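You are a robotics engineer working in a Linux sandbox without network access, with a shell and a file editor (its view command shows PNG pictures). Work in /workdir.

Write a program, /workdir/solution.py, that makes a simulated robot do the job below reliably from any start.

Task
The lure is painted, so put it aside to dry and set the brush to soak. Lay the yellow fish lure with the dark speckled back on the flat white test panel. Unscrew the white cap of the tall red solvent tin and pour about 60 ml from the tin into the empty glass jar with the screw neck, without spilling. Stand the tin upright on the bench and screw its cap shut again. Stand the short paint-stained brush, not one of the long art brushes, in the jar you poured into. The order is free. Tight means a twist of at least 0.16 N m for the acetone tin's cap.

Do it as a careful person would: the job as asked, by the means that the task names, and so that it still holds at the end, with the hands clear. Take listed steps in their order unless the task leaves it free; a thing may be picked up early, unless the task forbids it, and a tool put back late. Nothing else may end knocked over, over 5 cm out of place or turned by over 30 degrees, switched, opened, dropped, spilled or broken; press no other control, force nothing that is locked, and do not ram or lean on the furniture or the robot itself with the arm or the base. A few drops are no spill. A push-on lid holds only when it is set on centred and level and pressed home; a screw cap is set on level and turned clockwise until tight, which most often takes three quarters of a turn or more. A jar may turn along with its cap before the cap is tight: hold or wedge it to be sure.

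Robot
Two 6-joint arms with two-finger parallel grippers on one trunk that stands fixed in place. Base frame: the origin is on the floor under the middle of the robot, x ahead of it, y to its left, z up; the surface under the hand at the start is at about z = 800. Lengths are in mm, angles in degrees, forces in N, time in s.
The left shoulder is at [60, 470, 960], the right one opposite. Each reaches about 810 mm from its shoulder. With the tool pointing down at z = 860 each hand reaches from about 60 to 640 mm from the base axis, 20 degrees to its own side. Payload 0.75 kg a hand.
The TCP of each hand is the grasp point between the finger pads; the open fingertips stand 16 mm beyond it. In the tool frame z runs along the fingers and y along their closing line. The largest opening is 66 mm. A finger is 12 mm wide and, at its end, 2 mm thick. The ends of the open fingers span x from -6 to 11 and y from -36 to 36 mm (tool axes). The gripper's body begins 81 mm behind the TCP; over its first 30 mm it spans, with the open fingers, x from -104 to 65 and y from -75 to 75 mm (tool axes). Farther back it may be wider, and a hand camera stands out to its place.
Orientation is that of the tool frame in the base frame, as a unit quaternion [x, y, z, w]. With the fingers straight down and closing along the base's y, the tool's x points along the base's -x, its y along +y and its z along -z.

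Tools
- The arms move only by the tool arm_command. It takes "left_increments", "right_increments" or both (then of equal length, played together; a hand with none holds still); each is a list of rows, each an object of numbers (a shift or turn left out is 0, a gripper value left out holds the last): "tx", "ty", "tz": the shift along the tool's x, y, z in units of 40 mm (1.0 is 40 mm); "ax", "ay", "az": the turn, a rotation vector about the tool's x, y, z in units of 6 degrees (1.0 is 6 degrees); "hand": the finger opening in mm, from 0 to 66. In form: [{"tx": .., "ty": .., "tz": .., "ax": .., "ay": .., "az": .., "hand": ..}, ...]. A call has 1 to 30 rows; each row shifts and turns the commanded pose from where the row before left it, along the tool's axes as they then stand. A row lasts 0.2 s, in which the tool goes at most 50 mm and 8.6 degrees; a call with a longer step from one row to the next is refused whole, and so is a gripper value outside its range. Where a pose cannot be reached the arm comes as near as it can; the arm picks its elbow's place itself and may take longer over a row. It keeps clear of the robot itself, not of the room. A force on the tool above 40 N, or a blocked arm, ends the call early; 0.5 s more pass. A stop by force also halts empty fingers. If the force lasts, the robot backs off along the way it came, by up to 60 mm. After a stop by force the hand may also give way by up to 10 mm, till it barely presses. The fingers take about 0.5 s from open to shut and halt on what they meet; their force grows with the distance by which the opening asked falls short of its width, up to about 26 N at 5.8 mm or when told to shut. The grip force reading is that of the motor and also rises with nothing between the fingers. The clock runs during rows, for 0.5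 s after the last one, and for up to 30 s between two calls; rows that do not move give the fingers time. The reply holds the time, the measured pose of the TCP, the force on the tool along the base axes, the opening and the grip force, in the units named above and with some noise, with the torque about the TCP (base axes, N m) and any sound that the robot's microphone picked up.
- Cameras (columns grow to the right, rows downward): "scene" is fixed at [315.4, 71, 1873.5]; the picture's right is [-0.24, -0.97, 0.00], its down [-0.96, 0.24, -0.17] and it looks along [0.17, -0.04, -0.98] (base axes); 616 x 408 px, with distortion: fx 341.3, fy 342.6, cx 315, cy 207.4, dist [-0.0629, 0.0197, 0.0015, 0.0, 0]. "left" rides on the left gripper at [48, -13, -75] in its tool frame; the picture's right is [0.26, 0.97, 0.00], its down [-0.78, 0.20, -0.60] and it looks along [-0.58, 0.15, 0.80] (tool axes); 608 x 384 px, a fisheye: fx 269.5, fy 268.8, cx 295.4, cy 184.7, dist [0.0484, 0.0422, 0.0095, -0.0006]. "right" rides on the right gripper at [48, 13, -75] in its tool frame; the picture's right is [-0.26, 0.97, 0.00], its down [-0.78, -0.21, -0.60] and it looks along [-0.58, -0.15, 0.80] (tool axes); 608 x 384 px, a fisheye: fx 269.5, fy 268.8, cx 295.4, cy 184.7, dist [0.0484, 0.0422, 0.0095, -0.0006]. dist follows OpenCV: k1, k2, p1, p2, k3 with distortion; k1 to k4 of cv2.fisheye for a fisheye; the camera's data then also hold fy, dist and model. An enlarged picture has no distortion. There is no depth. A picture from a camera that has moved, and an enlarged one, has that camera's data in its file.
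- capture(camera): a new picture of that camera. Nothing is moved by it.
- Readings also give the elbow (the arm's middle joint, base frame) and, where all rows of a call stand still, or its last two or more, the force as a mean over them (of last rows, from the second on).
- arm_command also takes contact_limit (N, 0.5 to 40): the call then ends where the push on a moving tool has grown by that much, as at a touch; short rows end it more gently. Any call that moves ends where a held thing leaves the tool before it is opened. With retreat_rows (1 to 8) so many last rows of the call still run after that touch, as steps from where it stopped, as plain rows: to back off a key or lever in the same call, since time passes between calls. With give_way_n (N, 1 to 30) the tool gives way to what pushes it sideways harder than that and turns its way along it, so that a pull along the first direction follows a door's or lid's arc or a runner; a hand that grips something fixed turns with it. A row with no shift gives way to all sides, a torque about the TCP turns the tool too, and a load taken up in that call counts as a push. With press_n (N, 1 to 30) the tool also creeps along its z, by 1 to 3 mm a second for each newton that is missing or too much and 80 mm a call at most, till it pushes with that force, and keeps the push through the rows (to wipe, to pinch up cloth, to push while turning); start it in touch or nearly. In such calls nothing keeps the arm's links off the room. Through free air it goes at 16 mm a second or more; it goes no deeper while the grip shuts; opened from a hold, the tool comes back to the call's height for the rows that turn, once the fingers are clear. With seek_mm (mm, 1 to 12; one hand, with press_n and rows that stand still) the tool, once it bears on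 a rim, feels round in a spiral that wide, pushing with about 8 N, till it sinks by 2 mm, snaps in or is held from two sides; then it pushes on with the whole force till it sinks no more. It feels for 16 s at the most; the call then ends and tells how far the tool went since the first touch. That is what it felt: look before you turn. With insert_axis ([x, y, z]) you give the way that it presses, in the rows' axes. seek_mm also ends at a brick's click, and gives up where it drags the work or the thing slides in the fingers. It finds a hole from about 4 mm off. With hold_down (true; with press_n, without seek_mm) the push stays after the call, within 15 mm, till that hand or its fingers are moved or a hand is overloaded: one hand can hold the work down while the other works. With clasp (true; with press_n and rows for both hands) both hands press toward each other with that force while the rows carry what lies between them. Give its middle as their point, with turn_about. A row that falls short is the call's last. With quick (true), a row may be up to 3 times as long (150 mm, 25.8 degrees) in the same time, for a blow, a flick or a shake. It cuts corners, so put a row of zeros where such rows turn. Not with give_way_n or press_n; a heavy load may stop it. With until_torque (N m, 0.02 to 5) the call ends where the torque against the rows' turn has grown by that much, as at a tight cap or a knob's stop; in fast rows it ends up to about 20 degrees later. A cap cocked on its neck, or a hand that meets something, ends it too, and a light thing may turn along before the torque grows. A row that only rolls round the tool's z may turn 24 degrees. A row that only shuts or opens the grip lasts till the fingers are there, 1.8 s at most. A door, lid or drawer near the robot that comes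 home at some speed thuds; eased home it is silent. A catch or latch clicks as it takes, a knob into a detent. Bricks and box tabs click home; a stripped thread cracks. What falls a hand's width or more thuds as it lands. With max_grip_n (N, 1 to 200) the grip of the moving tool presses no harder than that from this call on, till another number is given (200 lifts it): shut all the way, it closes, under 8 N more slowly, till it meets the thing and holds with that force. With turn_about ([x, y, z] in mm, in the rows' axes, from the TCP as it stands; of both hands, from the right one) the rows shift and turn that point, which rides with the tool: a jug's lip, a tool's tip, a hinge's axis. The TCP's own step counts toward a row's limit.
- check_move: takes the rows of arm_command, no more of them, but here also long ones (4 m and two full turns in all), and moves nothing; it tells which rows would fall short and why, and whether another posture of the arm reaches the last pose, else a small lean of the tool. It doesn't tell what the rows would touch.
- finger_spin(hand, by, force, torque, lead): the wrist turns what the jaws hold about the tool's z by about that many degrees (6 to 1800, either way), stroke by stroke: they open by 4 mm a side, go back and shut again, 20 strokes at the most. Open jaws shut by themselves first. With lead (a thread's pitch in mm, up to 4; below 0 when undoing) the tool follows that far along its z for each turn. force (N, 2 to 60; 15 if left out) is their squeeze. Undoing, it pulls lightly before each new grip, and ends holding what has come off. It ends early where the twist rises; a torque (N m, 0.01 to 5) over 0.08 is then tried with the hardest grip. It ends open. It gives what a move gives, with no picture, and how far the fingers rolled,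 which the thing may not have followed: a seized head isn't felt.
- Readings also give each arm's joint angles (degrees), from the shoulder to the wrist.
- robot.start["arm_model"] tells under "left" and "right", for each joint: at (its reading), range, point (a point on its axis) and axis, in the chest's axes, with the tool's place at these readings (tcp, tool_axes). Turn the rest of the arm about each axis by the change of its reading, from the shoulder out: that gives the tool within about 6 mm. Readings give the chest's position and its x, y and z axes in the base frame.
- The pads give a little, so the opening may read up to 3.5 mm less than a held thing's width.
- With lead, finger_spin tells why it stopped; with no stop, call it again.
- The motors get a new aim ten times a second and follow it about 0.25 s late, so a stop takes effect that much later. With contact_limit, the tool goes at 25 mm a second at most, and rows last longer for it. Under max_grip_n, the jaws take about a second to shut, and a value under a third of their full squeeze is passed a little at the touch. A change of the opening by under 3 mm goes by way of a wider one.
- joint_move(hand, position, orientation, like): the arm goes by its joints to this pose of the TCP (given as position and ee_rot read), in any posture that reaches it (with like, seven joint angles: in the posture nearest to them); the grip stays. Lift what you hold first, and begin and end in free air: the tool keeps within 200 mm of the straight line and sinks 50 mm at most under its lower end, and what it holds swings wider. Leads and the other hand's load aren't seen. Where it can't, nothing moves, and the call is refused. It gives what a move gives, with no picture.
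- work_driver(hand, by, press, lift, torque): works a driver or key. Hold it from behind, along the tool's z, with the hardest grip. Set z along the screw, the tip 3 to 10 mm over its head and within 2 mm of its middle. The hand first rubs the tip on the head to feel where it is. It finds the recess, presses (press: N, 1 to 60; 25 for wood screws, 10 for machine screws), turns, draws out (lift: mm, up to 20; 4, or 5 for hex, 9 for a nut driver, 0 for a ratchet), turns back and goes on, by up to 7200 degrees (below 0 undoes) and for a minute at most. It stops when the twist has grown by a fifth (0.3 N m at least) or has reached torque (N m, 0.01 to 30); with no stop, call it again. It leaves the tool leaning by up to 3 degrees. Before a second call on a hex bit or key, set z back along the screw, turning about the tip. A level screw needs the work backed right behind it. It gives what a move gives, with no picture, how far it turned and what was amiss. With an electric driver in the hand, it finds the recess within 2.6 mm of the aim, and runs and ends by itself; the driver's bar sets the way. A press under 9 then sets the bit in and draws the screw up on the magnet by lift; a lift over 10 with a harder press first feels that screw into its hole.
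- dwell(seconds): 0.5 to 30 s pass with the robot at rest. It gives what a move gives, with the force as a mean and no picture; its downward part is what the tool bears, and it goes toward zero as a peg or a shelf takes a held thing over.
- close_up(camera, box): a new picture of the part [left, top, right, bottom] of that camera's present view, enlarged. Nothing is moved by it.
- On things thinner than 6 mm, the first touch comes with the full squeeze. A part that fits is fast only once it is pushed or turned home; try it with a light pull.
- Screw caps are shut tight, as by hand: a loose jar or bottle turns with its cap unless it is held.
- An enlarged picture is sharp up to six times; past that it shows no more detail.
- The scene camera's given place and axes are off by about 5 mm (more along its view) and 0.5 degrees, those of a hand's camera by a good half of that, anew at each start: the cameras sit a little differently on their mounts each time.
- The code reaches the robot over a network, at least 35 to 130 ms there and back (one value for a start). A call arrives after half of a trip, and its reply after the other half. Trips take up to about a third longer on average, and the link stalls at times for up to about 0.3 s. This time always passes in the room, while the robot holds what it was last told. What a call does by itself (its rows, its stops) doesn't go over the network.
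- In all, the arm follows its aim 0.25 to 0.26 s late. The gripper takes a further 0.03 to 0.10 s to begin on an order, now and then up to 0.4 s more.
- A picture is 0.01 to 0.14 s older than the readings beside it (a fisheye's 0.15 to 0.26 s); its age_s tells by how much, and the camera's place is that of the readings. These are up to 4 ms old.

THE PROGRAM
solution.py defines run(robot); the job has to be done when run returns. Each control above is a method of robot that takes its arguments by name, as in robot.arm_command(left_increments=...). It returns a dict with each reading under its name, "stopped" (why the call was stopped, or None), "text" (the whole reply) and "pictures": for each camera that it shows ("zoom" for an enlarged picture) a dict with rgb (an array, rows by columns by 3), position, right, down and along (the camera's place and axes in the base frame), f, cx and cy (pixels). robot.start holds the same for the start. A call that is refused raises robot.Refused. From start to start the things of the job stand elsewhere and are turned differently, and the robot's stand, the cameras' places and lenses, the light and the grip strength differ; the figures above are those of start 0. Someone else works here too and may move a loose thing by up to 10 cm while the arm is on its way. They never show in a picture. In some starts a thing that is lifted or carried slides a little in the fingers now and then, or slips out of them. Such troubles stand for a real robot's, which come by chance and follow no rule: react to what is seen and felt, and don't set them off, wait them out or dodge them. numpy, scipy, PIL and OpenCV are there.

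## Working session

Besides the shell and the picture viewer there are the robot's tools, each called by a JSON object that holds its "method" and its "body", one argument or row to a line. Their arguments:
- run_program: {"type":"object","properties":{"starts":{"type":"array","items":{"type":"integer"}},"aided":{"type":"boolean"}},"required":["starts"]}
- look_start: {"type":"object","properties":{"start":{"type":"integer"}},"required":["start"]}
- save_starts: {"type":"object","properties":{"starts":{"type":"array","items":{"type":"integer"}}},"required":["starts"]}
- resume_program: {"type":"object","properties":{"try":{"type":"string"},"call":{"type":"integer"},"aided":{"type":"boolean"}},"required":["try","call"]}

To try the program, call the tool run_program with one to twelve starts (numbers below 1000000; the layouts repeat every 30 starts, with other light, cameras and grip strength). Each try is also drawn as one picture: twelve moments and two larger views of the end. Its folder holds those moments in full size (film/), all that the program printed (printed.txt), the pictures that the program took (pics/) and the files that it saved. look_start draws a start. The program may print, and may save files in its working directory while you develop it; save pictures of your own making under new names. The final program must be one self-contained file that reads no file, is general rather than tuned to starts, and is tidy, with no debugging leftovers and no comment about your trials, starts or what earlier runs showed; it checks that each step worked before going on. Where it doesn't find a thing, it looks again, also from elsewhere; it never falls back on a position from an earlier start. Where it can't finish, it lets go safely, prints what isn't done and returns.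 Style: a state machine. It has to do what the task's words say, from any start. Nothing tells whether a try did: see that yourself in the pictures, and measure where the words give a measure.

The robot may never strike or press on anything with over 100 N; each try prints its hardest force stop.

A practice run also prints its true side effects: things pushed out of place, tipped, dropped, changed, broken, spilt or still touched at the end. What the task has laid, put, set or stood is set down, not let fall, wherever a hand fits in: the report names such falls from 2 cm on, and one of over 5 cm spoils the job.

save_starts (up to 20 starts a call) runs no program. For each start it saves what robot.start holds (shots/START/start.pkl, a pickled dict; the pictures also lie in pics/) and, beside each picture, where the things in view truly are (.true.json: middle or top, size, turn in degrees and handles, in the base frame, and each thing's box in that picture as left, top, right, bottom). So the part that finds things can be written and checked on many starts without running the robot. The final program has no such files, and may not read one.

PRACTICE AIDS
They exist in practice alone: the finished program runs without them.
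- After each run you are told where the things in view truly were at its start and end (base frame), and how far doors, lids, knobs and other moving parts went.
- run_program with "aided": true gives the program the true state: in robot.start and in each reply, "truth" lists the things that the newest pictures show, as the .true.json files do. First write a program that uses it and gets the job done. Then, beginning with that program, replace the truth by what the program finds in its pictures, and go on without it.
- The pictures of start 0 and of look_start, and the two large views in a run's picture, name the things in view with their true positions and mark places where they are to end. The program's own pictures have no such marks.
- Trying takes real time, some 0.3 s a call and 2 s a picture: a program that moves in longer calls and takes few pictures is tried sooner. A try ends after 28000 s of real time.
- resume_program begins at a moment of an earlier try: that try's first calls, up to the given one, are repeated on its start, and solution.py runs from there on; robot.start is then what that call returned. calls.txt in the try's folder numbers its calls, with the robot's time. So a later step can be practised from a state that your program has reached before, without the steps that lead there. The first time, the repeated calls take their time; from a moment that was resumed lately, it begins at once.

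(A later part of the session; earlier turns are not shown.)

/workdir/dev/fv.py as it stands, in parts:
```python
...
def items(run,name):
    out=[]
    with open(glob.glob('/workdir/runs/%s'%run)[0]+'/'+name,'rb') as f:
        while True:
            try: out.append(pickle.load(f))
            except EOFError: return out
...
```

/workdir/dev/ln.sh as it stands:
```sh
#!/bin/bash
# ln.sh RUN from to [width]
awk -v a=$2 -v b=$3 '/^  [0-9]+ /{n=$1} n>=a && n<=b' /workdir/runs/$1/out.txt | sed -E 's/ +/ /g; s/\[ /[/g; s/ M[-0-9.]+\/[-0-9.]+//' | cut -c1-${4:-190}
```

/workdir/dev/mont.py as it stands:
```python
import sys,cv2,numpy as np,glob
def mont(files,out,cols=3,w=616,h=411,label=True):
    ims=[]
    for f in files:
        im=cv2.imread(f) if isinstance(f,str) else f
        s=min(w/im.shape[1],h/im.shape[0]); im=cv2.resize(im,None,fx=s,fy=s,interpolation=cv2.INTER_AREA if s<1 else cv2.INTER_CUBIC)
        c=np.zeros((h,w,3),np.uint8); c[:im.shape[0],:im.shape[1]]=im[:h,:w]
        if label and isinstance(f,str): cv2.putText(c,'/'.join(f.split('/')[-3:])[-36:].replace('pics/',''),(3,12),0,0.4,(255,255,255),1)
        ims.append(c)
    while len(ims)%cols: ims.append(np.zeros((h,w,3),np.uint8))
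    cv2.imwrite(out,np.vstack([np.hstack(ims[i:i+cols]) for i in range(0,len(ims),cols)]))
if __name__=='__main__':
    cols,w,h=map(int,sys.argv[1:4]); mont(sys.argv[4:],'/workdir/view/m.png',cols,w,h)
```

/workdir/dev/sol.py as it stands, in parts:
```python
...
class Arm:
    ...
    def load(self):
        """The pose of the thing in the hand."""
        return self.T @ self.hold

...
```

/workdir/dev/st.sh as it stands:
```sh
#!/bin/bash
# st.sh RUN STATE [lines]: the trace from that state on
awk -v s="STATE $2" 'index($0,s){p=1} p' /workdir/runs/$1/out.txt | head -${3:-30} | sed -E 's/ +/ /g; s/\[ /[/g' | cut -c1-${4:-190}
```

```bash
cd /workdir; dev/st.sh 026_start22 pick_brush 48 200; python3 - <<'E'
import sys,glob; sys.path.insert(0,'/workdir/dev')
from fv import items
for n,k,r,i in items('026_start22','log.pkl'):
    if i in (206,207,208,209): print(i,r['right_contact_force'],r['right_finger_force'],r['stopped'])
E
```

```text
STATE pick_brush call 195 t 331.7 cpu 34
 search jar ['0.80', '0.00', '0.00', '0.00'] [442.7 -99.6] 0 err [-4.3 1.4]
 search brush ['0.90', '0.31'] [240.9 -322.7] 92 err [-2.1 -0.7]
 199 334 pick_brush/grip r p[230.3 -559.8 1109.3] e0.8 q[-30 -30 109 3 102 3] w30.0 F7/-6 M-0.06/-0.07 
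 200 339 pick_brush/go r p[242.1 -372.8 884.1] e0.7 q[-12 -11 152 50 60 -132] w30.0 F8/8 M-0.07/0.25 
 201 look pick_brush right marks 13
 fit pick_brush/confirm/shows 0.65 0.94 [239.9 -317.7 800. ] d [5. 0.9 0. 0. 0. -0.6]
 202 341 sink/move r p[241.8 -367.5 827.9] e1.2 q[-11 3 155 62 50 -149] w30.0 F8/7 M-0.05/0.19 
 203 342 sink/nudge r p[239.5 -367.1 818.1] e1.3 q[-11 6 156 64 48 -153] w30.0 F7/7 M-0.07/0.17 
 204 343 touch/move r p[239.5 -367. 817.9] e1.4 q[-11 6 156 64 48 -153] w29.6 F11/11 M-0.07/0.13 
 205 344 touch/move r p[239.8 -367.1 817.7] e1.5 q[-11 6 156 64 48 -153] w29.3 F17/17 M-0.07/-0.01 
 206 345 touch/move r p[239.9 -367.2 817.6] e2.1 q[-11 6 156 65 48 -154] w29.3 F24/22 M-0.02/-0.04 
 207 346 pick_brush/ease r p[239.6 -367.1 817.7] e0.6 q[-11 6 156 64 48 -154] w29.6 F6/-3 M-0.03/-0.10 
 208 349 pick_brush/clasp/grip r p[235.3 -366.7 818.2] e4.7 q[-11 6 156 64 48 -154] w6.1 F2/0 M0.09/-0.19 brush[236,-321,803,93,9] row 1 (right hand): the force on the tool passed its limit at 43 N (t
 209 350 pick_brush/move r p[234.2 -366.6 888.9] e1.3 q[-11 -14 153 50 62 -132] w6.1 F11/-11 M0.01/-0.26 brush[234,-321,803,92,18]e[-4,-3,-71] 
STATE soak_brush call 209 t 350.4 cpu 35
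 210 357 soak_brush/go r p[428.3 -109.5 1033.5] e4.5 q[54 8 97 -43 43 -111] w6.1 F13/-2 M0.03/-0.02 
 211 358 soak_brush/go/jump r p[429.5 -109.9 1032.3] e3.1 q[54 8 97 -43 43 -111] w6.1 F7/7 M0.06/-0.21 
 212 359 soak_brush/go r p[428.9 -111.6 1030.4] e1.1 q[54 9 97 -43 43 -111] w6.1 F8/1 M0.04/-0.21 
 fit soak_brush/confirm/shows 0.16 0.99 [442.9 -98.9 800. ] d [0.2 0.7 0. 0. 0. 0. ]
 214 362 soak_brush/move r p[428. -109. 916.3] e2.2 q[54 18 108 -64 32 -85] w6.1 F6/5 M0.03/-0.29 
STATE leave_brush call 214 t 361.9 cpu 35
 215 363 leave_brush/grip r p[427.4 -108.4 915.4] e2.8 q[54 18 108 -64 32 -84] w18.2 F5/4 M0.08/0.15 
 216 366 leave_brush/move r p[396.8 -115.7 994.2] e2.0 q[57 7 107 -50 40 -99] w18.2 F9/-9 M0.05/0.21 
 217 371 park/go r p[229.7 -559.8 1108.1] e1.9 q[-29 -31 109 2 102 -100] w18.2 F12/6 M0.07/0.05 
TROUBLE leave_brush the brush does not show in the jar
STATE pick_brush call 218 t 371.2 cpu 35
 search jar ['0.79', '0.00', '0.00', '0.00'] [442.5 -99.2] 0 err [-4.5 1.8]
 search brush ['0.45', '0.42', '0.41', '0.35'] [730. 15.9] 89 err [496. 336.9]
 230 378 sights/go l p[378.9 278.3 1049.9] e2.0 q[32 -1 94 -2 80 4] w49.8 F13/-4 M0.04/0.02 
 231 378 sights/go/jump l p[380.3 279.9 1049.8] e0.4 q[31 -1 94 -1 80 3] w49.8 F15/-7 M0.02/0.00 
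 232 379 sights/go l p[380.7 280. 1050. ] e0.7 q[31 -1 94 -1 80 3] w49.8 F14/-7 M0.00/0.05 
 233 look pick_brush/locate/sights left marks 134
 search brush ['0.34', '0.27', '0.23', '0.21'] [549.1 489.6] 54 err [315.1 810.6]
 234 383 sights/go l p[325.9 101.7 1051. ] e4.6 q[55 16 71 -1 86 4] w49.8 F20/-8 M-0.02/-0.01 
 235 look pick_brush/locate/sights left marks 135
 search brush ['0.21', '0.19', '0.11', '0.10'] [698.8 275.7] -17 err [464.8 596.7]
 236 387 sights/go r p[377.8 -278.5 1048.8] e2.9 q[30 -1 94 2 82 3] w18.2 F14/-5 M-0.01/0.07 
 237 look pick_brush/locate/sights right marks 39
 search brush ['0.35', '0.30', '0.25', '0.20'] [616.6 -111.2] 38 err [382.6 209.8]
 238 391 sights/go r p[328.1 -100.7 1049. ] e2.4 q[53 16 71 2 88 3] w18.2 F19/-8 M-0.02/-0.01 
 239 look pick_brush/locate/sights right marks 51
 search brush ['0.43', '0.31', '0.28', '0.26'] [475.8 136.1] 62 err [241.8 457.1]
TROUBLE pick_brush the brush is nowhere to be seen
STATE pick_brush call 239 t 390.7 cpu 42
 240 393 rise/move r p[325.4 -100.5 1088.3] e2.6 q[53 16 62 2 96 4] w18.2 F22/-10 M0.00/0.03 
 241 397 park/go r p[228.5 -559.4 1110.8] e1.8 q[-29 -31 109 2 102 4] w18.2 F12/6 M0.04/0.03 
 search jar ['0.78', '0.00', '0.00', '0.00'] [443.1 -98.9] 0 err [-3.9 2.1]
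206 [-5.9, -4.6, 22.4] 0.1 None
207 [-3.7, -2.8, -3.2] 0.1 None
208 [1.0, 1.7, 0.1] 0.1 stopped in row 1 (right hand): the force on the tool passed its limit at 43 N (the readings are from after the stop) (hand on the robot's body); the commanded pose is now the measured one
209 [1.3, 2.8, -10.8] 0.0 None
```

```bash
cd /workdir && head -1 runs/026_start22/out.txt; grep -o ' brush\[[^]]*\]' runs/026_start22/out.txt | uniq; python3 dev/fv.py 026_start22 201 v198 v201 v220 v237; ls runs/026_start22/film; python3 - <<'E'
import json,glob
import numpy as np
R={}
for f in sorted(glob.glob('/workdir/shots/*/pics/*scene*.true.json')):
    k=int(f.split('/')[3]); d=json.load(open(f)); d=d if isinstance(d,list) else d.get('things',d)
    R[k]={t['name']:t for t in d}
for k in sorted(R):
    s=''
    for n in ('yellow zander lure','white test panel','acetone tin','waste paint jar','stained paint brush'):
        t=R[k].get(n); s+=' %s %s'%(n.split()[-1],t and (int(t['centre'][0]),int(t['centre'][1]),int(t['yaw'])) )
    print(k,s.replace(', ',','))
E
```

```text
0  lure[322,209,810,33,2] panel[548,255,802,177,0] tin[457,122,886,65,0] jar[447,-101,850,-35,0] brush[243,-322,803,91,0] cap[457,122,965,65,0]
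 brush[243,-322,803,91,0]
 brush[236,-321,803,93,9]
 brush[234,-321,803,92,18]
00_0s.png
01_21s.png
02_68s.png
03_91s.png
04_117s.png
05_167s.png
06_213s.png
07_296s.png
08_371s.png
09_420s.png
10_491s.png
11_517s.png
0  lure (366,124,-96) panel (488,220,-50) tin (358,-108,114) jar (496,-290,15) brush (335,-224,61)
1  lure (372,299,167) panel (609,158,-79) tin (375,40,-15) jar (377,-128,-20) brush (329,-343,-179)
2  lure (398,439,-19) panel (621,334,127) tin (465,16,100) jar (414,-221,-123) brush (307,-81,-18)
3  lure (411,269,12) panel (595,168,-91) tin (291,18,179) jar (335,-92,-98) brush (328,-247,149)
4  lure (267,132,-78) panel (475,116,80) tin (410,-51,-138) jar (452,-228,131) brush (314,-206,156)
5  lure (362,143,-151) panel (624,169,-17) tin (428,-72,71) jar (501,-291,-34) brush (267,-311,58)
6  lure (398,284,156) panel (589,364,-176) tin (405,168,-100) jar (477,-215,111) brush (353,-228,61)
7  lure (409,189,-73) panel (537,233,-107) tin (276,-5,13) jar (467,-222,-2) brush (295,-134,-67)
8  lure (305,204,-111) panel (671,209,7) tin (339,7,122) jar (447,-130,37) brush (315,-353,-53)
9  lure (358,147,117) panel (569,165,-69) tin (307,-47,58) jar (466,-273,-65) brush (354,-154,-98)
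10  lure (337,280,-148) panel (493,232,-160) tin (385,-91,180) jar (423,-295,-107) brush (306,-102,-86)
11  lure (376,302,-177) panel (535,327,-97) tin (494,89,78) jar (482,-180,17) brush (378,-242,-87)
12  lure (393,74,3) panel (468,172,-154) tin (284,-32,-37) jar (484,-204,-78) brush (291,-293,-9)
13  lure (317,168,167) panel (492,195,-160) tin (254,-27,-98) jar (464,-361,-125) brush (265,-180,56)
14  lure (449,224,-176) panel (463,327,98) tin (251,127,-89) jar (376,-147,7) brush (303,-41,-44)
15  lure (348,210,-87) panel (552,164,-26) tin (438,-10,-40) jar (379,-285,-133) brush (335,-169,14)
16  lure (379,261,-29) panel (554,162,-157) tin (387,56,-109) jar (484,-298,170) brush (275,-94,76)
17  lure (511,289,-95) panel (676,282,-21) tin (373,134,-12) jar (431,-133,-85) brush (391,-34,-33)
18  lure (366,347,-151) panel (650,293,-91) tin (292,214,15) jar (502,-181,-84) brush (281,-207,109)
19  lure (282,165,99) panel (481,141,159) tin (432,-101,45) jar (373,-298,-107) brush (326,-163,-77)
20  lure (348,260,19) panel (544,165,-105) tin (387,40,11) jar (469,-173,-178) brush (276,-182,-38)
21  lure (370,220,-127) panel (592,152,-173) tin (464,-46,157) jar (411,-235,153) brush (253,-183,-73)
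22  lure (322,209,33) panel (548,255,177) tin (457,122,65) jar (447,-101,-35) brush (243,-322,91)
23  lure (312,181,40) panel (483,195,152) tin (385,54,-128) jar (427,-290,148) brush (273,-200,-46)
24  lure (400,225,10) panel (612,189,-167) tin (449,94,152) jar (437,-234,-72) brush (250,-188,-106)
25  lure (374,288,-98) panel (550,221,55) tin (416,-17,-58) jar (378,-315,-8) brush (266,-252,70)
26  lure (376,155,63) panel (510,263,158) tin (382,5,68) jar (488,-161,-6) brush (315,-214,71)
27  lure (365,245,-156) panel (587,170,-20) tin (340,-14,-11) jar (448,-314,138) brush (299,-190,-93)
28  lure (318,228,75) panel (467,124,67) tin (407,-55,-17) jar (517,-281,129) brush (291,-114,166)
29  lure (388,98,-159) panel (610,166,-101) tin (450,-117,95) jar (519,-204,-103) brush (338,-192,-151)
30  lure (366,124,-96) panel (488,220,-50) tin (358,-108,114) jar (496,-290,15) brush (335,-224,61)
31  lure (372,298,167) panel (609,158,-79) tin (375,40,-15) jar (377,-128,-20) brush (329,-343,-179)
32  lure (398,439,-19) panel (621,334,127) tin (465,16,100) jar (414,-221,-123) brush (307,-81,-18)
33  lure (411,269,12) panel (595,168,-91) tin (291,18,179) jar (335,-92,-98) brush (328,-247,149)
34  lure (267,132,-78) panel (475,116,80) tin (410,-51,-138) jar (452,-228,131) brush (314,-206,156)
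35  lure (362,143,-151) panel (624,169,-17) tin (428,-72,71) jar (501,-291,-34) brush (267,-311,58)
36  lure (398,284,156) panel (589,364,-176) tin (405,168,-100) jar (477,-215,111) brush (353,-228,61)
37  lure (409,189,-73) panel (537,233,-107) tin (276,-5,13) jar (467,-222,-2) brush (295,-134,-67)
38  lure (305,204,-111) panel (671,209,7) tin (339,7,122) jar (447,-130,37) brush (315,-353,-53)
39  lure (358,147,117) panel (569,165,-69) tin (307,-47,58) jar (466,-273,-65) brush (354,-154,-98)
```

View /workdir/view/m.png

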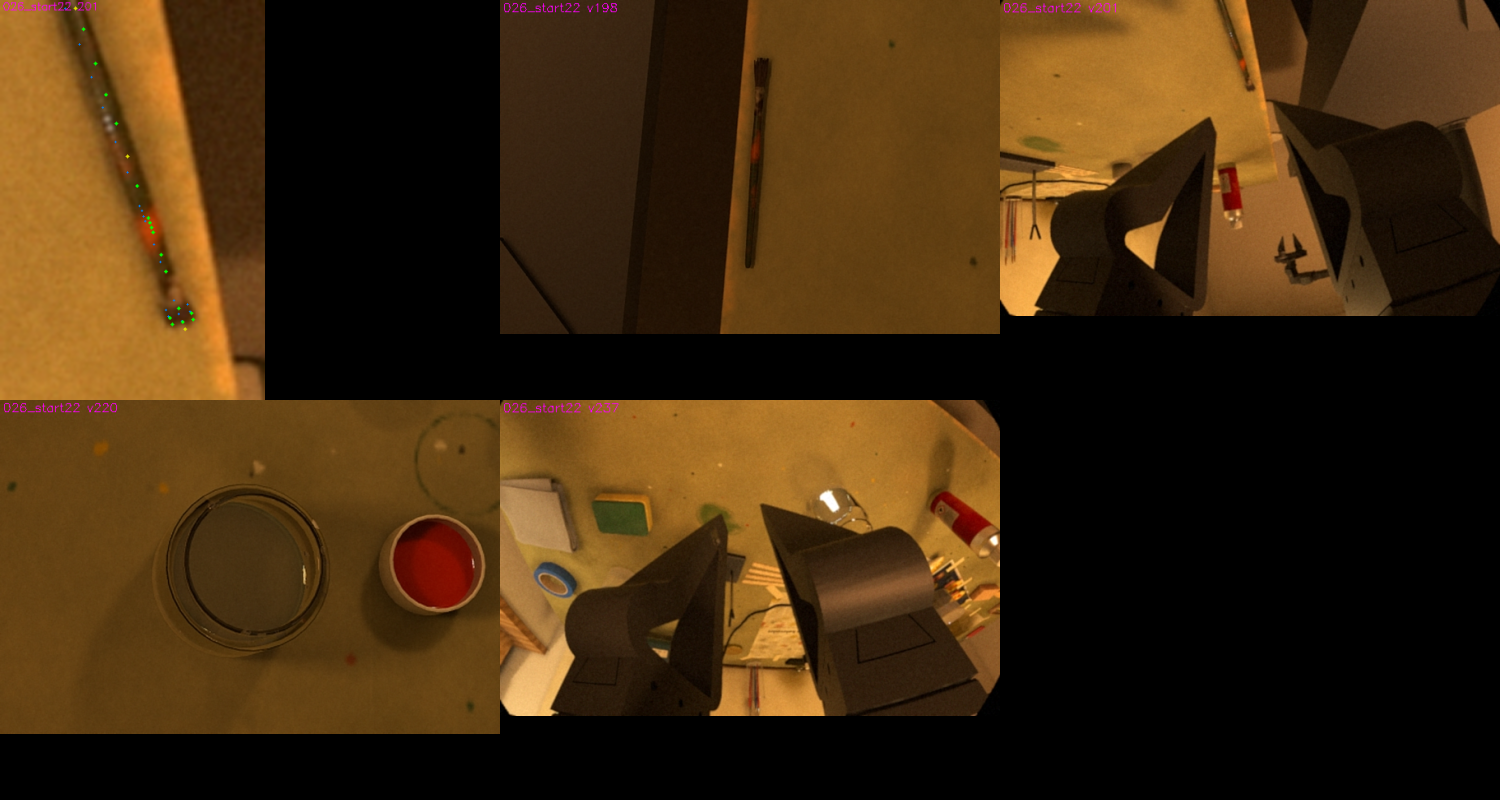

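```bash
cd /workdir; dev/st.sh 026_start20 pick_lure 32 200; echo; dev/ln.sh 026_start14 58 180 215 | grep -v GAUGE | grep -v 'tip/' | grep -v check_aim
```

```text
STATE pick_lure call 39 t 75.4 cpu 22
 40 82 pick_lure/grip l p[228.6 557.6 1110.7] e2.3 q[-29 -31 109 4 102 -89] w66.1 F3/0 M-0.01/0.02 
 41 86 pick_lure/go l p[333.7 262.6 918.5] e1.5 q[42 0 119 -10 56 67] w66.1 F8/8 M0.07/0.04 
 42 look pick_lure left marks 107
 fit pick_lure/confirm/shows 0.30 0.93 [345.2 263.6 800. ] d [-2.5 0. 0. 0. 0. -0.3]
 43 88 sink/move l p[331.5 258.9 850. ] e2.2 q[43 8 125 -12 42 71] w66.1 F8/8 M0.12/0.01 
 44 89 sink/nudge l p[330.1 260.5 841. ] e0.7 q[43 9 125 -13 41 73] w66.1 F8/7 M0.15/0.04 
 45 look pick_lure left marks 0
 fit pick_lure/confirm/shows 0.38 0.94 [347. 264.1 800. ] d [1.9 -0. 0. 0. 0. 0.3]
 46 91 pick_lure/move l p[329.3 260.8 819.9] e1.4 q[43 12 127 -15 37 75] w66.1 F8/7 M0.15/0.03 
 47 92 pick_lure/clasp/grip l p[329.3 259.4 819.3] e1.7 q[43 12 127 -15 37 75] w38.9 F9/8 M0.02/0.05 lure[348,259,810,18,2] 
 48 94 pick_lure/move l p[328.2 257.9 886.6] e3.3 q[44 4 122 -11 50 70] w38.9 F11/-11 M-0.10/0.01 lure[347,258,877,18,2]e[3,-4,0] 
STATE lay_lure call 48 t 94.1 cpu 23
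 49 98 lay_lure/go l p[539.5 178.5 891.2] e4.2 q[27 40 63 12 68 -45] w38.9 F25/-3 M0.09/0.02 lure[544,157,881,-69,2]e[0,-6,-1] 
 50 99 sink/move l p[542.1 176.8 844.9] e1.4 q[27 43 67 13 61 -47] w38.9 F8/7 M-0.12/0.00 lure[546,156,837,-70,6]e[-1,-5,1] 
 51 100 sink/nudge l p[542.2 176.7 834. ] e2.4 q[27 44 67 13 60 -47] w38.9 F9/6 M-0.07/0.00 lure[546,156,828,-70,13]e[-1,-5,3] 
 52 102 lay_lure/move l p[545. 174.6 832.4] e11.1 q[27 44 67 13 59 -46] w38.9 F15/15 M-0.15/0.00 lure[549,154,826,-70,14]e[-1,-5,3] panel[545,165,802,-105,0] 
 53 102 release/ease l p[545.4 174.3 832.8] e1.4 q[27 44 67 13 59 -46] w38.9 F12/-3 M0.01/0.04 lure[549,154,826,-70,13]e[-1,-5,2] panel[545,164,802,-105,0] 
 54 104 lay_lure/release/grip l p[544.7 174.7 832.7] e1.0 q[27 44 67 13 60 -46] w58.0 F12/-2 M0.08/0.02 lure[549,154,827,-70,14]e[-1,-5,3] 
 55 105 lay_lure/move l p[540.5 175.7 891.7] e2.0 q[28 40 63 12 68 -44] w58.0 F9/-9 M0.07/-0.02 
STATE find_lure call 55 t 105.3 cpu 23
 56 110 park/go l p[229.4 559.5 1109.9] e0.9 q[-29 -31 109 3 102 -44] w58.0 F13/7 M-0.04/0.04 
 search lure ['0.79'] [553.5 155.2] -68 err [4.5 1.2]
 fit find_lure/shows 0.74 1.00 [544.1 166.4 800. ] d [-0.9 -0.6 0. 0. 0. -0.1]
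STATE take_tin call 58 t 109.7 cpu 24
 search tin ['0.96', '0.96', '0.96', '0.96'] [386.9 43.7] 0 err [-0.1 3.7]
 60 111 take_tin/grip r p[227.4 -562.1 1112.2] e3.9 q[-28 -31 108 -2 102 89] w66.1 F4/1 M-0.01/0.02 
 61 118 take_tin/go r p[337.6 -25.6 884. ] e4.3 q[59 31 125 -1 -59 -1] w66.1 F8/8 M-0.04/0.10 
 62 look take_tin/tin_ahead right marks 0
 fit take_tin/tin_ahead 0.83 1.00 [390.5 44.6 800. ] d [2.6 -2.5 0. 0. 0. 0. ]
 63 120 take_tin/move r p[362.6 -0.6 885.2] e3.2 q[58 34 118 -2 -53 0] w66.1 F15/6 M-0.04/-0.07 
 64 look take_tin/tin_ahead right marks 0

 61 116 take_tin/grip r p[226.7 -559. 1109.2] e3.6 q[-28 -31 109 -1 102 88] w65.9 F3/0 
 62 123 take_tin/go r p[218.1 46.7 885.6] e3.2 q[73 32 121 0 -56 -3] w65.9 F7/6 
 63 124 take_tin/go r p[218. 46.3 884.4] e3.0 q[73 32 121 0 -56 -3] w65.9 F6/6 
 64 look take_tin/tin_ahead right marks 0
 fit take_tin/tin_ahead 0.71 1.00 [243.7 125.1 800. ] d [-1.5 2. 0. 0. 0. 0. ]
 65 126 take_tin/move r p[227.2 77.4 884.9] e1.7 q[73 35 113 0 -51 -3] w65.9 F14/6 
 66 look take_tin/tin_ahead right marks 0
 fit take_tin/tin_ahead 0.70 1.00 [244.2 126.1 800. ] d [1.1 -0.2 0. 0. 0. 0. ]
 67 127 settle/nudge r p[229.8 80. 884. ] e0.3 q[73 36 112 1 -50 -3] w65.9 F13/5 
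 68 129 take_tin/move r p[245.3 131.4 883.4] e1.1 q[73 42 99 0 -42 -3] w65.9 F17/7 
 69 130 take_tin/clasp/grip r p[246. 132.4 883.3] e1.1 q[73 42 98 0 -42 -2] w47.2 F9/6 tin[250,128,886,-88,0] cap[250,128,966,-88,0] 
 70 131 touch/move r p[246.5 133.8 883.6] e3.2 q[72 42 98 0 -43 -2] w47.2 F16/8 tin[251,129,886,-88,0]e[7,1,0] 
 71 132 touch/move r p[246.6 134.1 883.5] e5.8 q[72 42 98 0 -43 -2] w47.2 F15/9 cap[251,129,966,-88,0] 
STATE uncap call 71 t 131.6 cpu 28
 72 133 grip_cap/release/grip l p[226.9 557.4 1108.3] e4.4 q[-27 -31 110 -1 98 121] w50.0 F7/3 
 73 139 grip_cap/go l p[340. 329.7 1071.5] e229.9 q[27 -9 98 -1 87 -52] w50.0 F12/-5 tin[252,129,886,-88,0]e[8,1,0] 
 74 144 grip_cap/go l p[242.7 126.5 1020.7] e1.6 q[63 6 90 -1 80 -166] w50.0 F13/-4 tin[252,130,886,-88,0]e[8,2,0] cap[252,130,966,-88,0] 
 75 look uncap/grip_cap/cap_top left marks 19
 fit uncap/grip_cap/cap_top 0.93 1.00 [245.4 128.2 978.1] d [2.3 1. 1. 0. 0. 0. ]
 76 146 grip_cap/move l p[245.2 127.7 983.3] e1.8 q[62 7 96 -1 73 -166] w50.0 F7/7 
 77 look uncap/grip_cap/cap_top left marks 13
 fit uncap/grip_cap/cap_top 0.76 1.00 [244.7 128.9 974.4] d [-0.7 0.6 -3.7 0. 0. 0. ]
 78 148 settle/nudge l p[246.1 128.2 973.8] e1.7 q[62 7 98 -1 71 -166] w50.0 F6/6 cap[252,130,965,-88,0] 
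 79 149 grip_cap/clasp/grip l p[245.5 128.4 972.6] e1.3 q[62 8 98 -1 71 -166] w29.9 F8/8 
 80 150 grip_cap/ease l p[245.7 128.4 972.8] e0.4 q[62 8 98 -1 71 -166] w29.9 F8/-7 cap[252,130,966,-88,0]e[7,1,1] 
 81 157 uncap/roll l p[245.2 128.7 975.5] e1.0 q[62 7 97 -1 72 83] w29.9 F5/-5 tin[254,129,886,-88,0]e[8,0,0] cap[254,130,968,160,1]e[8,1,0] 
 82 159 uncap/roll l p[246. 128.3 976.6] e0.7 q[62 7 97 -1 72 166] w29.9 F5/-4 tin[253,130,886,-88,0]e[7,1,0] cap[253,130,969,-116,1]e[8,1,0] 
 83 160 release/ease l p[246. 128.4 976.6] e0.3 q[62 7 97 -1 72 166] w29.9 F2/-1 
 84 161 grip_cap/release/grip l p[246. 128.3 976.6] e0.3 q[62 7 97 -1 72 166] w50.0 F2/1 cap[253,130,969,-116,0]e[8,1,0] 
 85 162 grip_cap/move l p[246.5 128.8 983.5] e1.3 q[62 7 96 -1 73 167] w50.0 F9/-9 
 86 166 uncap/grip_cap/roll l p[246.6 127.9 986.8] e2.3 q[62 7 96 -1 74 -165] w50.0 F5/-5 cap[254,130,969,-116,0] 
 87 166 uncap/grip_cap l p[246.6 127.9 987. ] e2.5 q[62 7 96 -1 74 -166] w50.0 F5/-4 
 88 look uncap/grip_cap/cap_top left marks 15
 fit uncap/grip_cap/cap_top 0.73 1.00 [246.4 129.6 978.1] d [0.4 1.3 -0.5 0. 0. 0. ]
 89 168 settle/nudge l p[246.5 129. 978.5] e1.5 q[62 7 97 -1 72 -166] w50.0 F6/5 
 90 170 grip_cap/clasp/grip l p[246.7 128.9 978.2] e1.3 q[62 7 97 -1 72 -166] w29.9 F9/1 cap[253,130,969,-116,0] 
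 91 170 grip_cap/ease l p[246.7 128.9 978.4] e0.3 q[62 7 97 -1 72 -166] w29.9 F11/-10 
 92 177 uncap/roll l p[246.4 129.1 981.5] e0.4 q[62 7 97 -1 73 82] w29.9 F5/-2 tin[254,130,886,-88,1]e[7,1,0] cap[255,130,972,132,0]e[8,1,0] 
 93 180 uncap/roll l p[246.7 128.5 982.3] e0.9 q[62 7 96 -1 73 166] w29.9 F5/-5 tin[254,130,886,-88,0]e[7,0,0] cap[254,130,973,-144,0]e[7,1,0] 
 94 181 uncap/move l p[246.9 127.6 996. ] e1.0 q[62 7 94 -1 76 166] w29.9 F8/-8 cap[254,129,987,-144,0]e[7,1,1] 
 95 182 uncap/move l p[246.7 127.2 1035. ] e1.1 q[62 6 88 -1 83 167] w29.9 F8/-8 cap[254,129,1026,-144,1]e[7,1,1] 
STATE pour call 95 t 182.1 cpu 29
 96 188 park/go l p[227.5 557.9 1109.7] e3.1 q[-27 -31 109 -1 98 166] w29.9 F9/3 cap[238,558,1100,-55,1]e[11,0,0] 
 search jar ['0.88', '0.00', '0.00', '0.00'] [373.6 -144.8] 0 err [-2.4 2.2]
 98 193 pour/carry r p[294. -85.5 914.9] e2.2 q[59 19 141 1 -62 -2] w46.4 F8/8 tin[293,-95,915,-106,4]e[3,-4,-3] cap[237,558,1099,-55,1]e[11,0,-1] 
 99 200 pour/go l p[472.6 256.1 1011.1] e232.1 q[10 20 85 46 78 -17] w29.9 F15/-2 tin[293,-95,914,-106,4]e[3,-5,-3] cap[481,247,1004,102,46]e[9,-2,-1] 
 100 203 pour/go l p[458.1 50.7 904.3] e1.3 q[29 46 72 71 68 -111] w29.9 F19/4 cap[461,40,901,-11,66]e[6,-2,0] 
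 fit pour/confirm/shows 0.80 1.00 [373.5 -144.8 800. ] d [-0.2 0. 0. 0. 0. 0. ]
 102 208 pour/move r p[308.9 -95.5 927.1] e1.5 q[49 19 141 -17 -67 64] w46.4 F9/6 tin[308,-104,927,-117,61]e[1,-2,-2] cap[462,40,901,-11,66]e[7,-2,0] 
 103 look pour/tip left marks 11
 106 211 level/move r p[307.5 -92.3 916.5] e1.1 q[48 22 139 -22 -69 73] w46.4 F12/8 tin[307,-102,917,-117,69]e[3,-2,-1] cap[462,39,901,-10,66]e[7,-2,1] 
 109 214 level/move r p[305.7 -90.6 919.1] e1.7 q[48 22 139 -22 -70 78] w46.4 F11/-10 tin[305,-100,919,-118,74]e[2,-1,-2] 
 112 216 level/move r p[304.2 -89.6 924.2] e2.9 q[48 22 139 -22 -70 82] w46.4 F14/-14 tin[303,-99,924,-119,77]e[2,-1,-2] 
 114 close_up tin[303,-99,925,-119,77]e[2,-1,-1]
 115 218 level/move r p[304.3 -89.3 925.9] e2.7 q[48 22 139 -22 -71 84] w46.4 F13/-12 tin[303,-99,926,-120,80]e[2,-1,-1] 
 118 220 level/move r p[304. -89.2 928.4] e3.5 q[48 22 139 -22 -71 86] w46.4 F17/-15 tin[303,-99,929,-120,81]e[2,-2,-1] cap[462,39,900,-10,66]e[7,-1,0] 
 121 222 level/move r p[303.6 -89.2 929.8] e3.6 q[48 22 139 -22 -71 88] w46.4 F16/-16 tin[303,-99,930,-120,83]e[2,-2,-1] 
 124 224 level/move r p[303.4 -89.1 931.3] e3.9 q[48 21 139 -22 -72 89] w46.4 F11/-10 tin[303,-98,932,-121,84]e[2,-1,0] 
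 127 226 level/move r p[304.7 -89.6 933.9] e4.5 q[48 21 139 -22 -72 91] w46.4 F13/-11 tin[304,-99,934,-122,86]e[2,-1,-1] cap[462,38,900,-10,66]e[7,-2,1] 
 129 228 level/move r p[305.1 -90.3 935.1] e4.1 q[48 21 139 -23 -72 92] w46.4 F13/-10 tin[304,-100,935,-122,88]e[2,-1,-1] 
 131 230 level/move r p[305. -90.3 935.6] e3.4 q[48 21 139 -23 -72 94] w46.4 F15/-15 tin[304,-100,936,-122,89]e[2,-1,0] 
 133 231 level/move r p[305.7 -90.5 936.8] e3.8 q[47 21 139 -23 -72 94] w46.4 F12/-11 tin[305,-100,937,-123,90]e[2,-1,-1] cap[462,38,899,-10,66]e[7,-3,0] 
 135 233 level/move r p[305.7 -90.5 937.1] e3.8 q[47 21 139 -23 -72 95] w46.4 F14/-14 
 137 236 level/move r p[305.7 -90.6 931.3] e1.9 q[48 22 139 -22 -72 90] w46.4 F5/5 tin[305,-100,932,-122,86]e[2,-1,0] 
STATE stand_tin call 138 t 235.5 cpu 34
 139 238 stand_tin/move r p[304.8 -93.3 917.7] e1.1 q[50 22 140 -17 -70 73] w46.4 F8/6 tin[304,-102,918,-120,71]e[3,-1,-1] 
 140 242 stand_tin/move r p[292.6 -86.6 914.5] e1.3 q[59 19 141 1 -62 -2] w46.4 F6/6 tin[292,-96,914,-106,4]e[5,-3,-2] 
 141 247 park/go l p[225.3 559.5 1109.9] e4.8 q[-27 -32 110 -1 98 -112] w29.9 F10/5 tin[291,-96,913,-106,3]e[4,-2,-2] cap[237,559,1100,28,0]e[12,0,0] 
 142 252 ground_tin/carry r p[245.2 134.2 900.7] e4.4 q[72 38 98 -1 -36 -1] w46.4 F15/5 tin[248,124,900,-91,1]e[6,-2,-3] cap[236,558,1100,28,1]e[12,0,0] 
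 143 253 ground_tin/nudge r p[247.9 133.8 891.5] e1.6 q[72 40 98 0 -37 -1] w46.4 F16/6 tin[250,123,891,-91,1]e[6,-3,-3] 
 144 254 touch/move r p[248.7 133.5 889. ] e0.8 q[72 40 98 0 -38 -1] w46.4 F14/6 tin[251,123,888,-92,1]e[6,-3,-3] 
 145 255 touch/move r p[248.6 133.6 887.5] e1.7 q[72 40 98 0 -38 -1] w46.4 F15/8 tin[251,123,887,-92,1]e[6,-3,-2] 
 146 256 touch/move r p[248.9 134.3 887.5] e4.5 q[72 41 98 0 -38 -1] w46.4 F16/8 tin[252,124,887,-92,1]e[7,-2,-2] 
STATE seat_cap call 146 t 255.7 cpu 34
 147 262 seat_cap/go l p[239.6 146.7 1026.2] e2.0 q[62 2 94 -1 80 166] w29.9 F13/-5 tin[252,125,887,-92,1]e[6,-2,-2] cap[247,148,1018,-144,1]e[7,1,1] 
 148 capture cap[248,148,1018,-144,1]e[8,1,1]
 148 look seat_cap left marks 37
 fit seat_cap 0.80 1.00 [239.6 147.4 1026.6] d [-0.2 0. 0.3 -0. -0.4 0. ]
 fit seat_cap 0.50 0.97 [247. 121.7 801.7] d [1.9 -5.8 -1.7 0. 0. 0. ]
 149 264 sink/move l p[245.7 120.4 1007.5] e1.3 q[63 8 91 -1 78 167] w29.9 F14/-3 cap[253,122,999,-144,1]e[7,1,1] 
 150 265 sink/nudge l p[246.2 119.4 999.2] e1.7 q[63 8 92 -1 77 166] w29.9 F6/6 tin[252,125,886,-92,1]e[6,-2,-3] cap[254,121,990,-145,0]e[8,1,0] 
 151 267 seat_cap/move l p[247. 118.3 988.9] e8.8 q[63 8 94 -1 74 166] w29.9 F22/21 cap[254,119,981,-145,7]e[7,0,2] 
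 152 268 seat_cap/ease l p[247. 118. 988.8] e0.6 q[63 8 94 -1 74 166] w29.9 F4/2 cap[255,119,980,-146,10]e[8,0,1] 
 153 280 seat_cap l p[247.9 115.1 983.7] e5.9 q[63 7 96 -1 70 166] w29.5 F3/1 tin[253,126,886,-92,1]e[6,-2,-3] cap[256,115,976,-153,35]e[8,0,2] row 10 (left hand): it sank and bears again, or is held from two sides
 154 281 seat_cap/ease/jump l p[247.8 115. 983.7] e0.2 q[63 7 96 -1 70 166] w29.5 F9/8 
STATE tighten call 154 t 280.6 cpu 35
 155 291 tighten/roll l p[242.7 117.3 980.6] e5.6 q[63 7 96 0 70 -10] w29.5 F14/12 tin[271,119,889,-94,9]e[6,-3,-1] cap[250,117,973,26,42]e[7,1,2] 
 156 297 tighten/roll l p[246.2 116.5 975.8] e5.1 q[63 8 97 -1 69 -166] w29.2 F6/3 tin[260,120,888,-87,27]e[6,-6,-2] cap[254,116,968,-129,37]e[8,-1,2] 
 157 298 release/ease l p[246.3 116.2 975.6] e0.6 q[63 8 97 -1 69 -166] w29.2 F14/8 tin[259,120,888,-87,28]e[5,-6,-2] cap[254,116,968,-129,36]e[8,0,2] 
 158 299 grip_cap/release/grip l p[246.3 115.8 975.1] e1.2 q[63 8 97 -1 69 -166] w50.4 F9/4 tin[259,120,888,-86,28]e[6,-6,-2] cap[293,257,816,-130,90]e[47,141,-149] thud
 159 300 grip_cap/move l p[245.8 116.8 980.3] e3.0 q[63 7 96 -1 70 -166] w50.4 F9/-9 tin[256,121,888,-86,28]e[5,-6,-2] cap[256,214,816,51,90] 
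 160 303 tighten/grip_cap/roll l p[245.7 116.1 983.4] e0.8 q[63 7 96 -1 70 166] w50.4 F7/-7 tin[254,121,887,-86,31]e[5,-7,-2] cap[236,189,815,-129,90] 
 161 304 tighten/grip_cap l p[245.8 116. 983.9] e1.0 q[63 7 96 -1 70 166] w50.4 F7/-7 
 162 look tighten/grip_cap/cap_top left marks 17
 fit tighten/grip_cap/cap_top 0.30 0.93 [242. 120.4 970.1] d [-4.2 4.6 -7. 0. 0. 0. ]
 163 306 settle/nudge l p[242.6 120.3 969. ] e0.5 q[63 9 97 -1 71 166] w50.4 F4/4 
 164 307 grip_cap/clasp/grip l p[242. 121.1 967.6] e1.7 q[63 9 97 -1 71 166] w0.0 F3/3 
 165 309 grip_cap/clasp/grip l p[241.5 121.7 966.6] e2.8 q[63 9 97 -1 71 166] w50.8 F6/0 
TROUBLE tighten the left hand has not got the cap
STATE uncap call 165 t 308.6 cpu 36
 166 310 grip_cap/release/grip l p[241.4 121.7 966.5] e2.9 q[63 9 97 -1 71 166] w50.8 F5/1 
 167 310 grip_cap/move l p[240.7 122.9 971.5] e3.3 q[63 9 96 -1 73 166] w50.8 F10/-10 
 168 314 uncap/grip_cap/roll l p[241.1 122.5 973.9] e1.1 q[63 8 96 -1 73 -165] w50.8 F6/-5 tin[253,121,886,-86,31]e[5,-7,-4] 
 169 315 uncap/grip_cap l p[241.1 122.5 974. ] e1.0 q[63 8 96 -1 73 -166] w50.8 F10/-2 
 170 look uncap/grip_cap/cap_top left marks 0
 fit uncap/grip_cap/cap_top 0.17 0.89 [245.2 123.5 968.8] d [3.8 1.8 0.2 0. 0. 0. ]
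 171 317 settle/nudge l p[243.9 122.9 967.8] e1.0 q[63 8 97 -1 71 -166] w50.8 F14/3 
 172 318 grip_cap/clasp/grip l p[244. 123. 967.7] e0.9 q[63 8 97 -1 71 -166] w0.0 F14/2 
 173 319 grip_cap/clasp/grip l p[244.2 123. 967.7] e0.9 q[63 8 97 -1 71 -166] w50.4 F13/2 
TROUBLE uncap the left hand has not got the cap
STATE take_tin call 173 t 319.2 cpu 36
 174 321 rise/move l p[243.8 123.4 1005. ] e2.6 q[63 7 92 -1 77 -166] w50.4 F7/-7 
 175 325 park/go l p[229. 559.6 1107.4] e2.6 q[-27 -31 110 -1 98 -166] w50.4 F11/6 
 176 325 let_go_of_tin/release/ease/jump r p[251.3 136. 887.7] e0.4 q[72 41 97 0 -38 -2] w46.4 F3/-3 tin[253,121,887,-86,31]e[5,-7,-3] 
 177 326 let_go_of_tin/release/grip r p[251.3 136.1 888.2] e0.2 q[72 41 97 0 -38 -2] w65.5 F5/-4 tin[255,117,885,-86,33]e[7,-11,-5] 
 178 329 let_go_of_tin/move r p[225.3 55.4 887.4] e0.8 q[72 32 118 0 -50 -2] w65.5 F17/-11 tin[238,62,825,-12,90] 
 179 334 park/go r p[230.1 -559.8 1108.3] e1.7 q[-28 -30 108 0 102 -1] w65.5 F9/-8 
 search tin ['0.13', '0.00', '0.00', '0.00'] [256. 105.3] 0 err [18. 43.3]
 search tin ['0.37', '0.37', '0.12', '0.08'] [262.6 178.7] 0 err [24.6 116.7]
 search tin ['0.39', '0.30', '0.29', '0.29'] [255.5 18.6] 0 err [17.5 -43.4]
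```

```bash
cd /workdir && python3 dev/fv.py 026_start14 148 v148 162 026_start20 v57 v58; grep -n -B1 -A9 'look seat_cap' runs/026_start13/out.txt | sed -E 's/ +/ /g; s/\[ /[/g; s/ M[-0-9.]+\/[-0-9.]+//; s/q\[[^]]*\]//' | cut -c1-200
```

```text
188- 157 270 seat_cap/go l p[308.2 102.6 1019.7] e2.7  w29.2 F21/-7 tin[317,82,886,-95,0]e[-3,1,3] cap[305,102,1011,-147,2]e[-4,0,-3] 
189: 158 look seat_cap left marks 36
190- fit seat_cap 0.70 0.98 [309.2 101.8 1020.3] d [0.4 0.3 -3.2 0. 1.4 -0. ]
191- fit seat_cap 0.69 0.97 [320.6 82.6 795.2] d [1.6 1.2 -1.7 0. 0. 0. ]
192- 159 272 sink/move l p[317. 83.2 1001.9] e3.1  w29.2 F21/-5 cap[314,82,993,-147,2]e[-4,-1,-3] 
193- 160 274 sink/nudge l p[318.8 81.2 992.2] e1.3  w29.2 F9/7 cap[316,81,984,-147,2]e[-3,0,-2] 
194- 161 276 seat_cap/move l p[320.4 81. 989.9] e16.3  w29.2 F30/28 tin[318,82,886,-96,1]e[-3,1,3] cap[317,80,981,-146,1]e[-4,-1,-3] 
195- 162 276 seat_cap/ease l p[319.8 81.6 989.7] e0.7  w29.2 F6/-0 
196- 163 289 seat_cap l p[319. 82.2 980.9] e9.0  w29.2 F9/3 tin[316,83,886,-95,0]e[-4,0,3] cap[316,81,974,-147,17]e[-4,-1,-1] row 10 (left hand): it sank and bears again, or is held from two sides
197- 164 290 seat_cap/ease/jump l p[319.2 82.2 980.9] e0.3  w29.2 F6/4 cap[316,81,974,-146,17]e[-4,-1,-1] 
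198- 165 292 seat_cap/move l p[318. 83.5 1008.8] e2.7  w29.2 F10/-10 tin[316,84,887,-95,1]e[-2,1,4] cap[315,82,1002,-146,17]e[-4,-1,-1] 
--
203- 168 capture cap[304,104,1011,-149,20]e[-3,-1,-1]
204: 168 look seat_cap left marks 40
205- fit seat_cap 0.53 0.99 [308.3 101.9 1022. ] d [2.9 0.3 -0.2 -0. -0.1 0. ]
206- fit seat_cap 0.69 0.97 [319.1 85.5 796.2] d [-1.6 1.6 -0.9 0. 0. 0. ]
207- 169 296 sink/move l p[317.6 89.6 998. ] e1.4  w29.2 F21/-6 cap[314,89,991,-148,20]e[-4,0,-1] 
208- 170 298 sink/nudge l p[318.6 86.9 992.8] e3.7  w29.2 F21/17 tin[316,83,886,-96,0]e[-3,1,3] cap[315,86,985,-147,20]e[-4,-1,-2] 
209- 171 299 settle/nudge l p[318.1 87. 992.4] e4.1  w29.2 F30/22 
210- 172 301 seat_cap/move l p[317.6 88.8 987. ] e15.3  w29.5 F27/26 tin[317,82,886,-96,0]e[-3,0,4] cap[314,89,981,-147,2]e[-4,1,0] 
211- 173 302 seat_cap/ease l p[317.7 88.6 987.1] e0.5  w29.2 F8/4 tin[317,83,886,-96,0]e[-3,1,4] 
212- 174 319 seat_cap l p[316.9 83.7 979.8] e8.5  w29.2 F21/17 tin[315,83,886,-95,1]e[-4,0,4] cap[313,85,974,-148,17]e[-5,2,0] 
213- 175 320 seat_cap/ease/jump l p[316.7 83.8 979.4] e0.8  w29.2 F6/1 
--
218- 178 323 seat_cap/go l p[306.6 104.8 1018.2] e0.5  w29.2 F23/4 tin[315,83,886,-95,1]e[-3,0,4] cap[302,107,1013,-149,12]e[-5,2,1] 
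219: 179 look seat_cap left marks 34
220- fit seat_cap 0.38 0.96 [306.5 106.4 1022. ] d [-2.2 0.3 0.1 -0. 0.1 -0. ]
221- fit seat_cap 0.70 0.97 [317.7 85. 796. ] d [-2.5 1.4 -0.5 0. 0. 0. ]
222- 180 326 sink/move l p[315.8 83.1 997.4] e2.1  w29.2 F21/-5 cap[312,85,992,-149,12]e[-4,2,0] 
223- 181 327 sink/nudge l p[317.6 81.7 989.7] e1.4  w29.2 F9/8 cap[314,84,984,-149,12]e[-4,3,0] 
224- 182 329 seat_cap/move l p[319.1 82. 977.1] e6.2  w29.2 F19/16 tin[316,83,886,-95,0]e[-3,0,4] cap[316,81,974,-148,15]e[-4,-1,3] 
225- 183 330 seat_cap/ease l p[319.1 82.1 976.7] e0.5  w29.2 F8/2 
226-STATE tighten call 183 t 329.6 cpu 34
227- 184 339 tighten/roll l p[319.3 83.2 974.6] e1.8  w29.2 F17/14 tin[317,82,886,-96,0]e[-3,0,4] cap[316,82,972,36,6]e[-3,-1,3] 
228- 185 345 tighten/roll l p[319.7 82.4 973.7] e0.9  w29.2 F7/5 tin[316,83,886,-95,0]e[-3,0,4] cap[315,83,970,-118,0]e[-5,1,2] 
```

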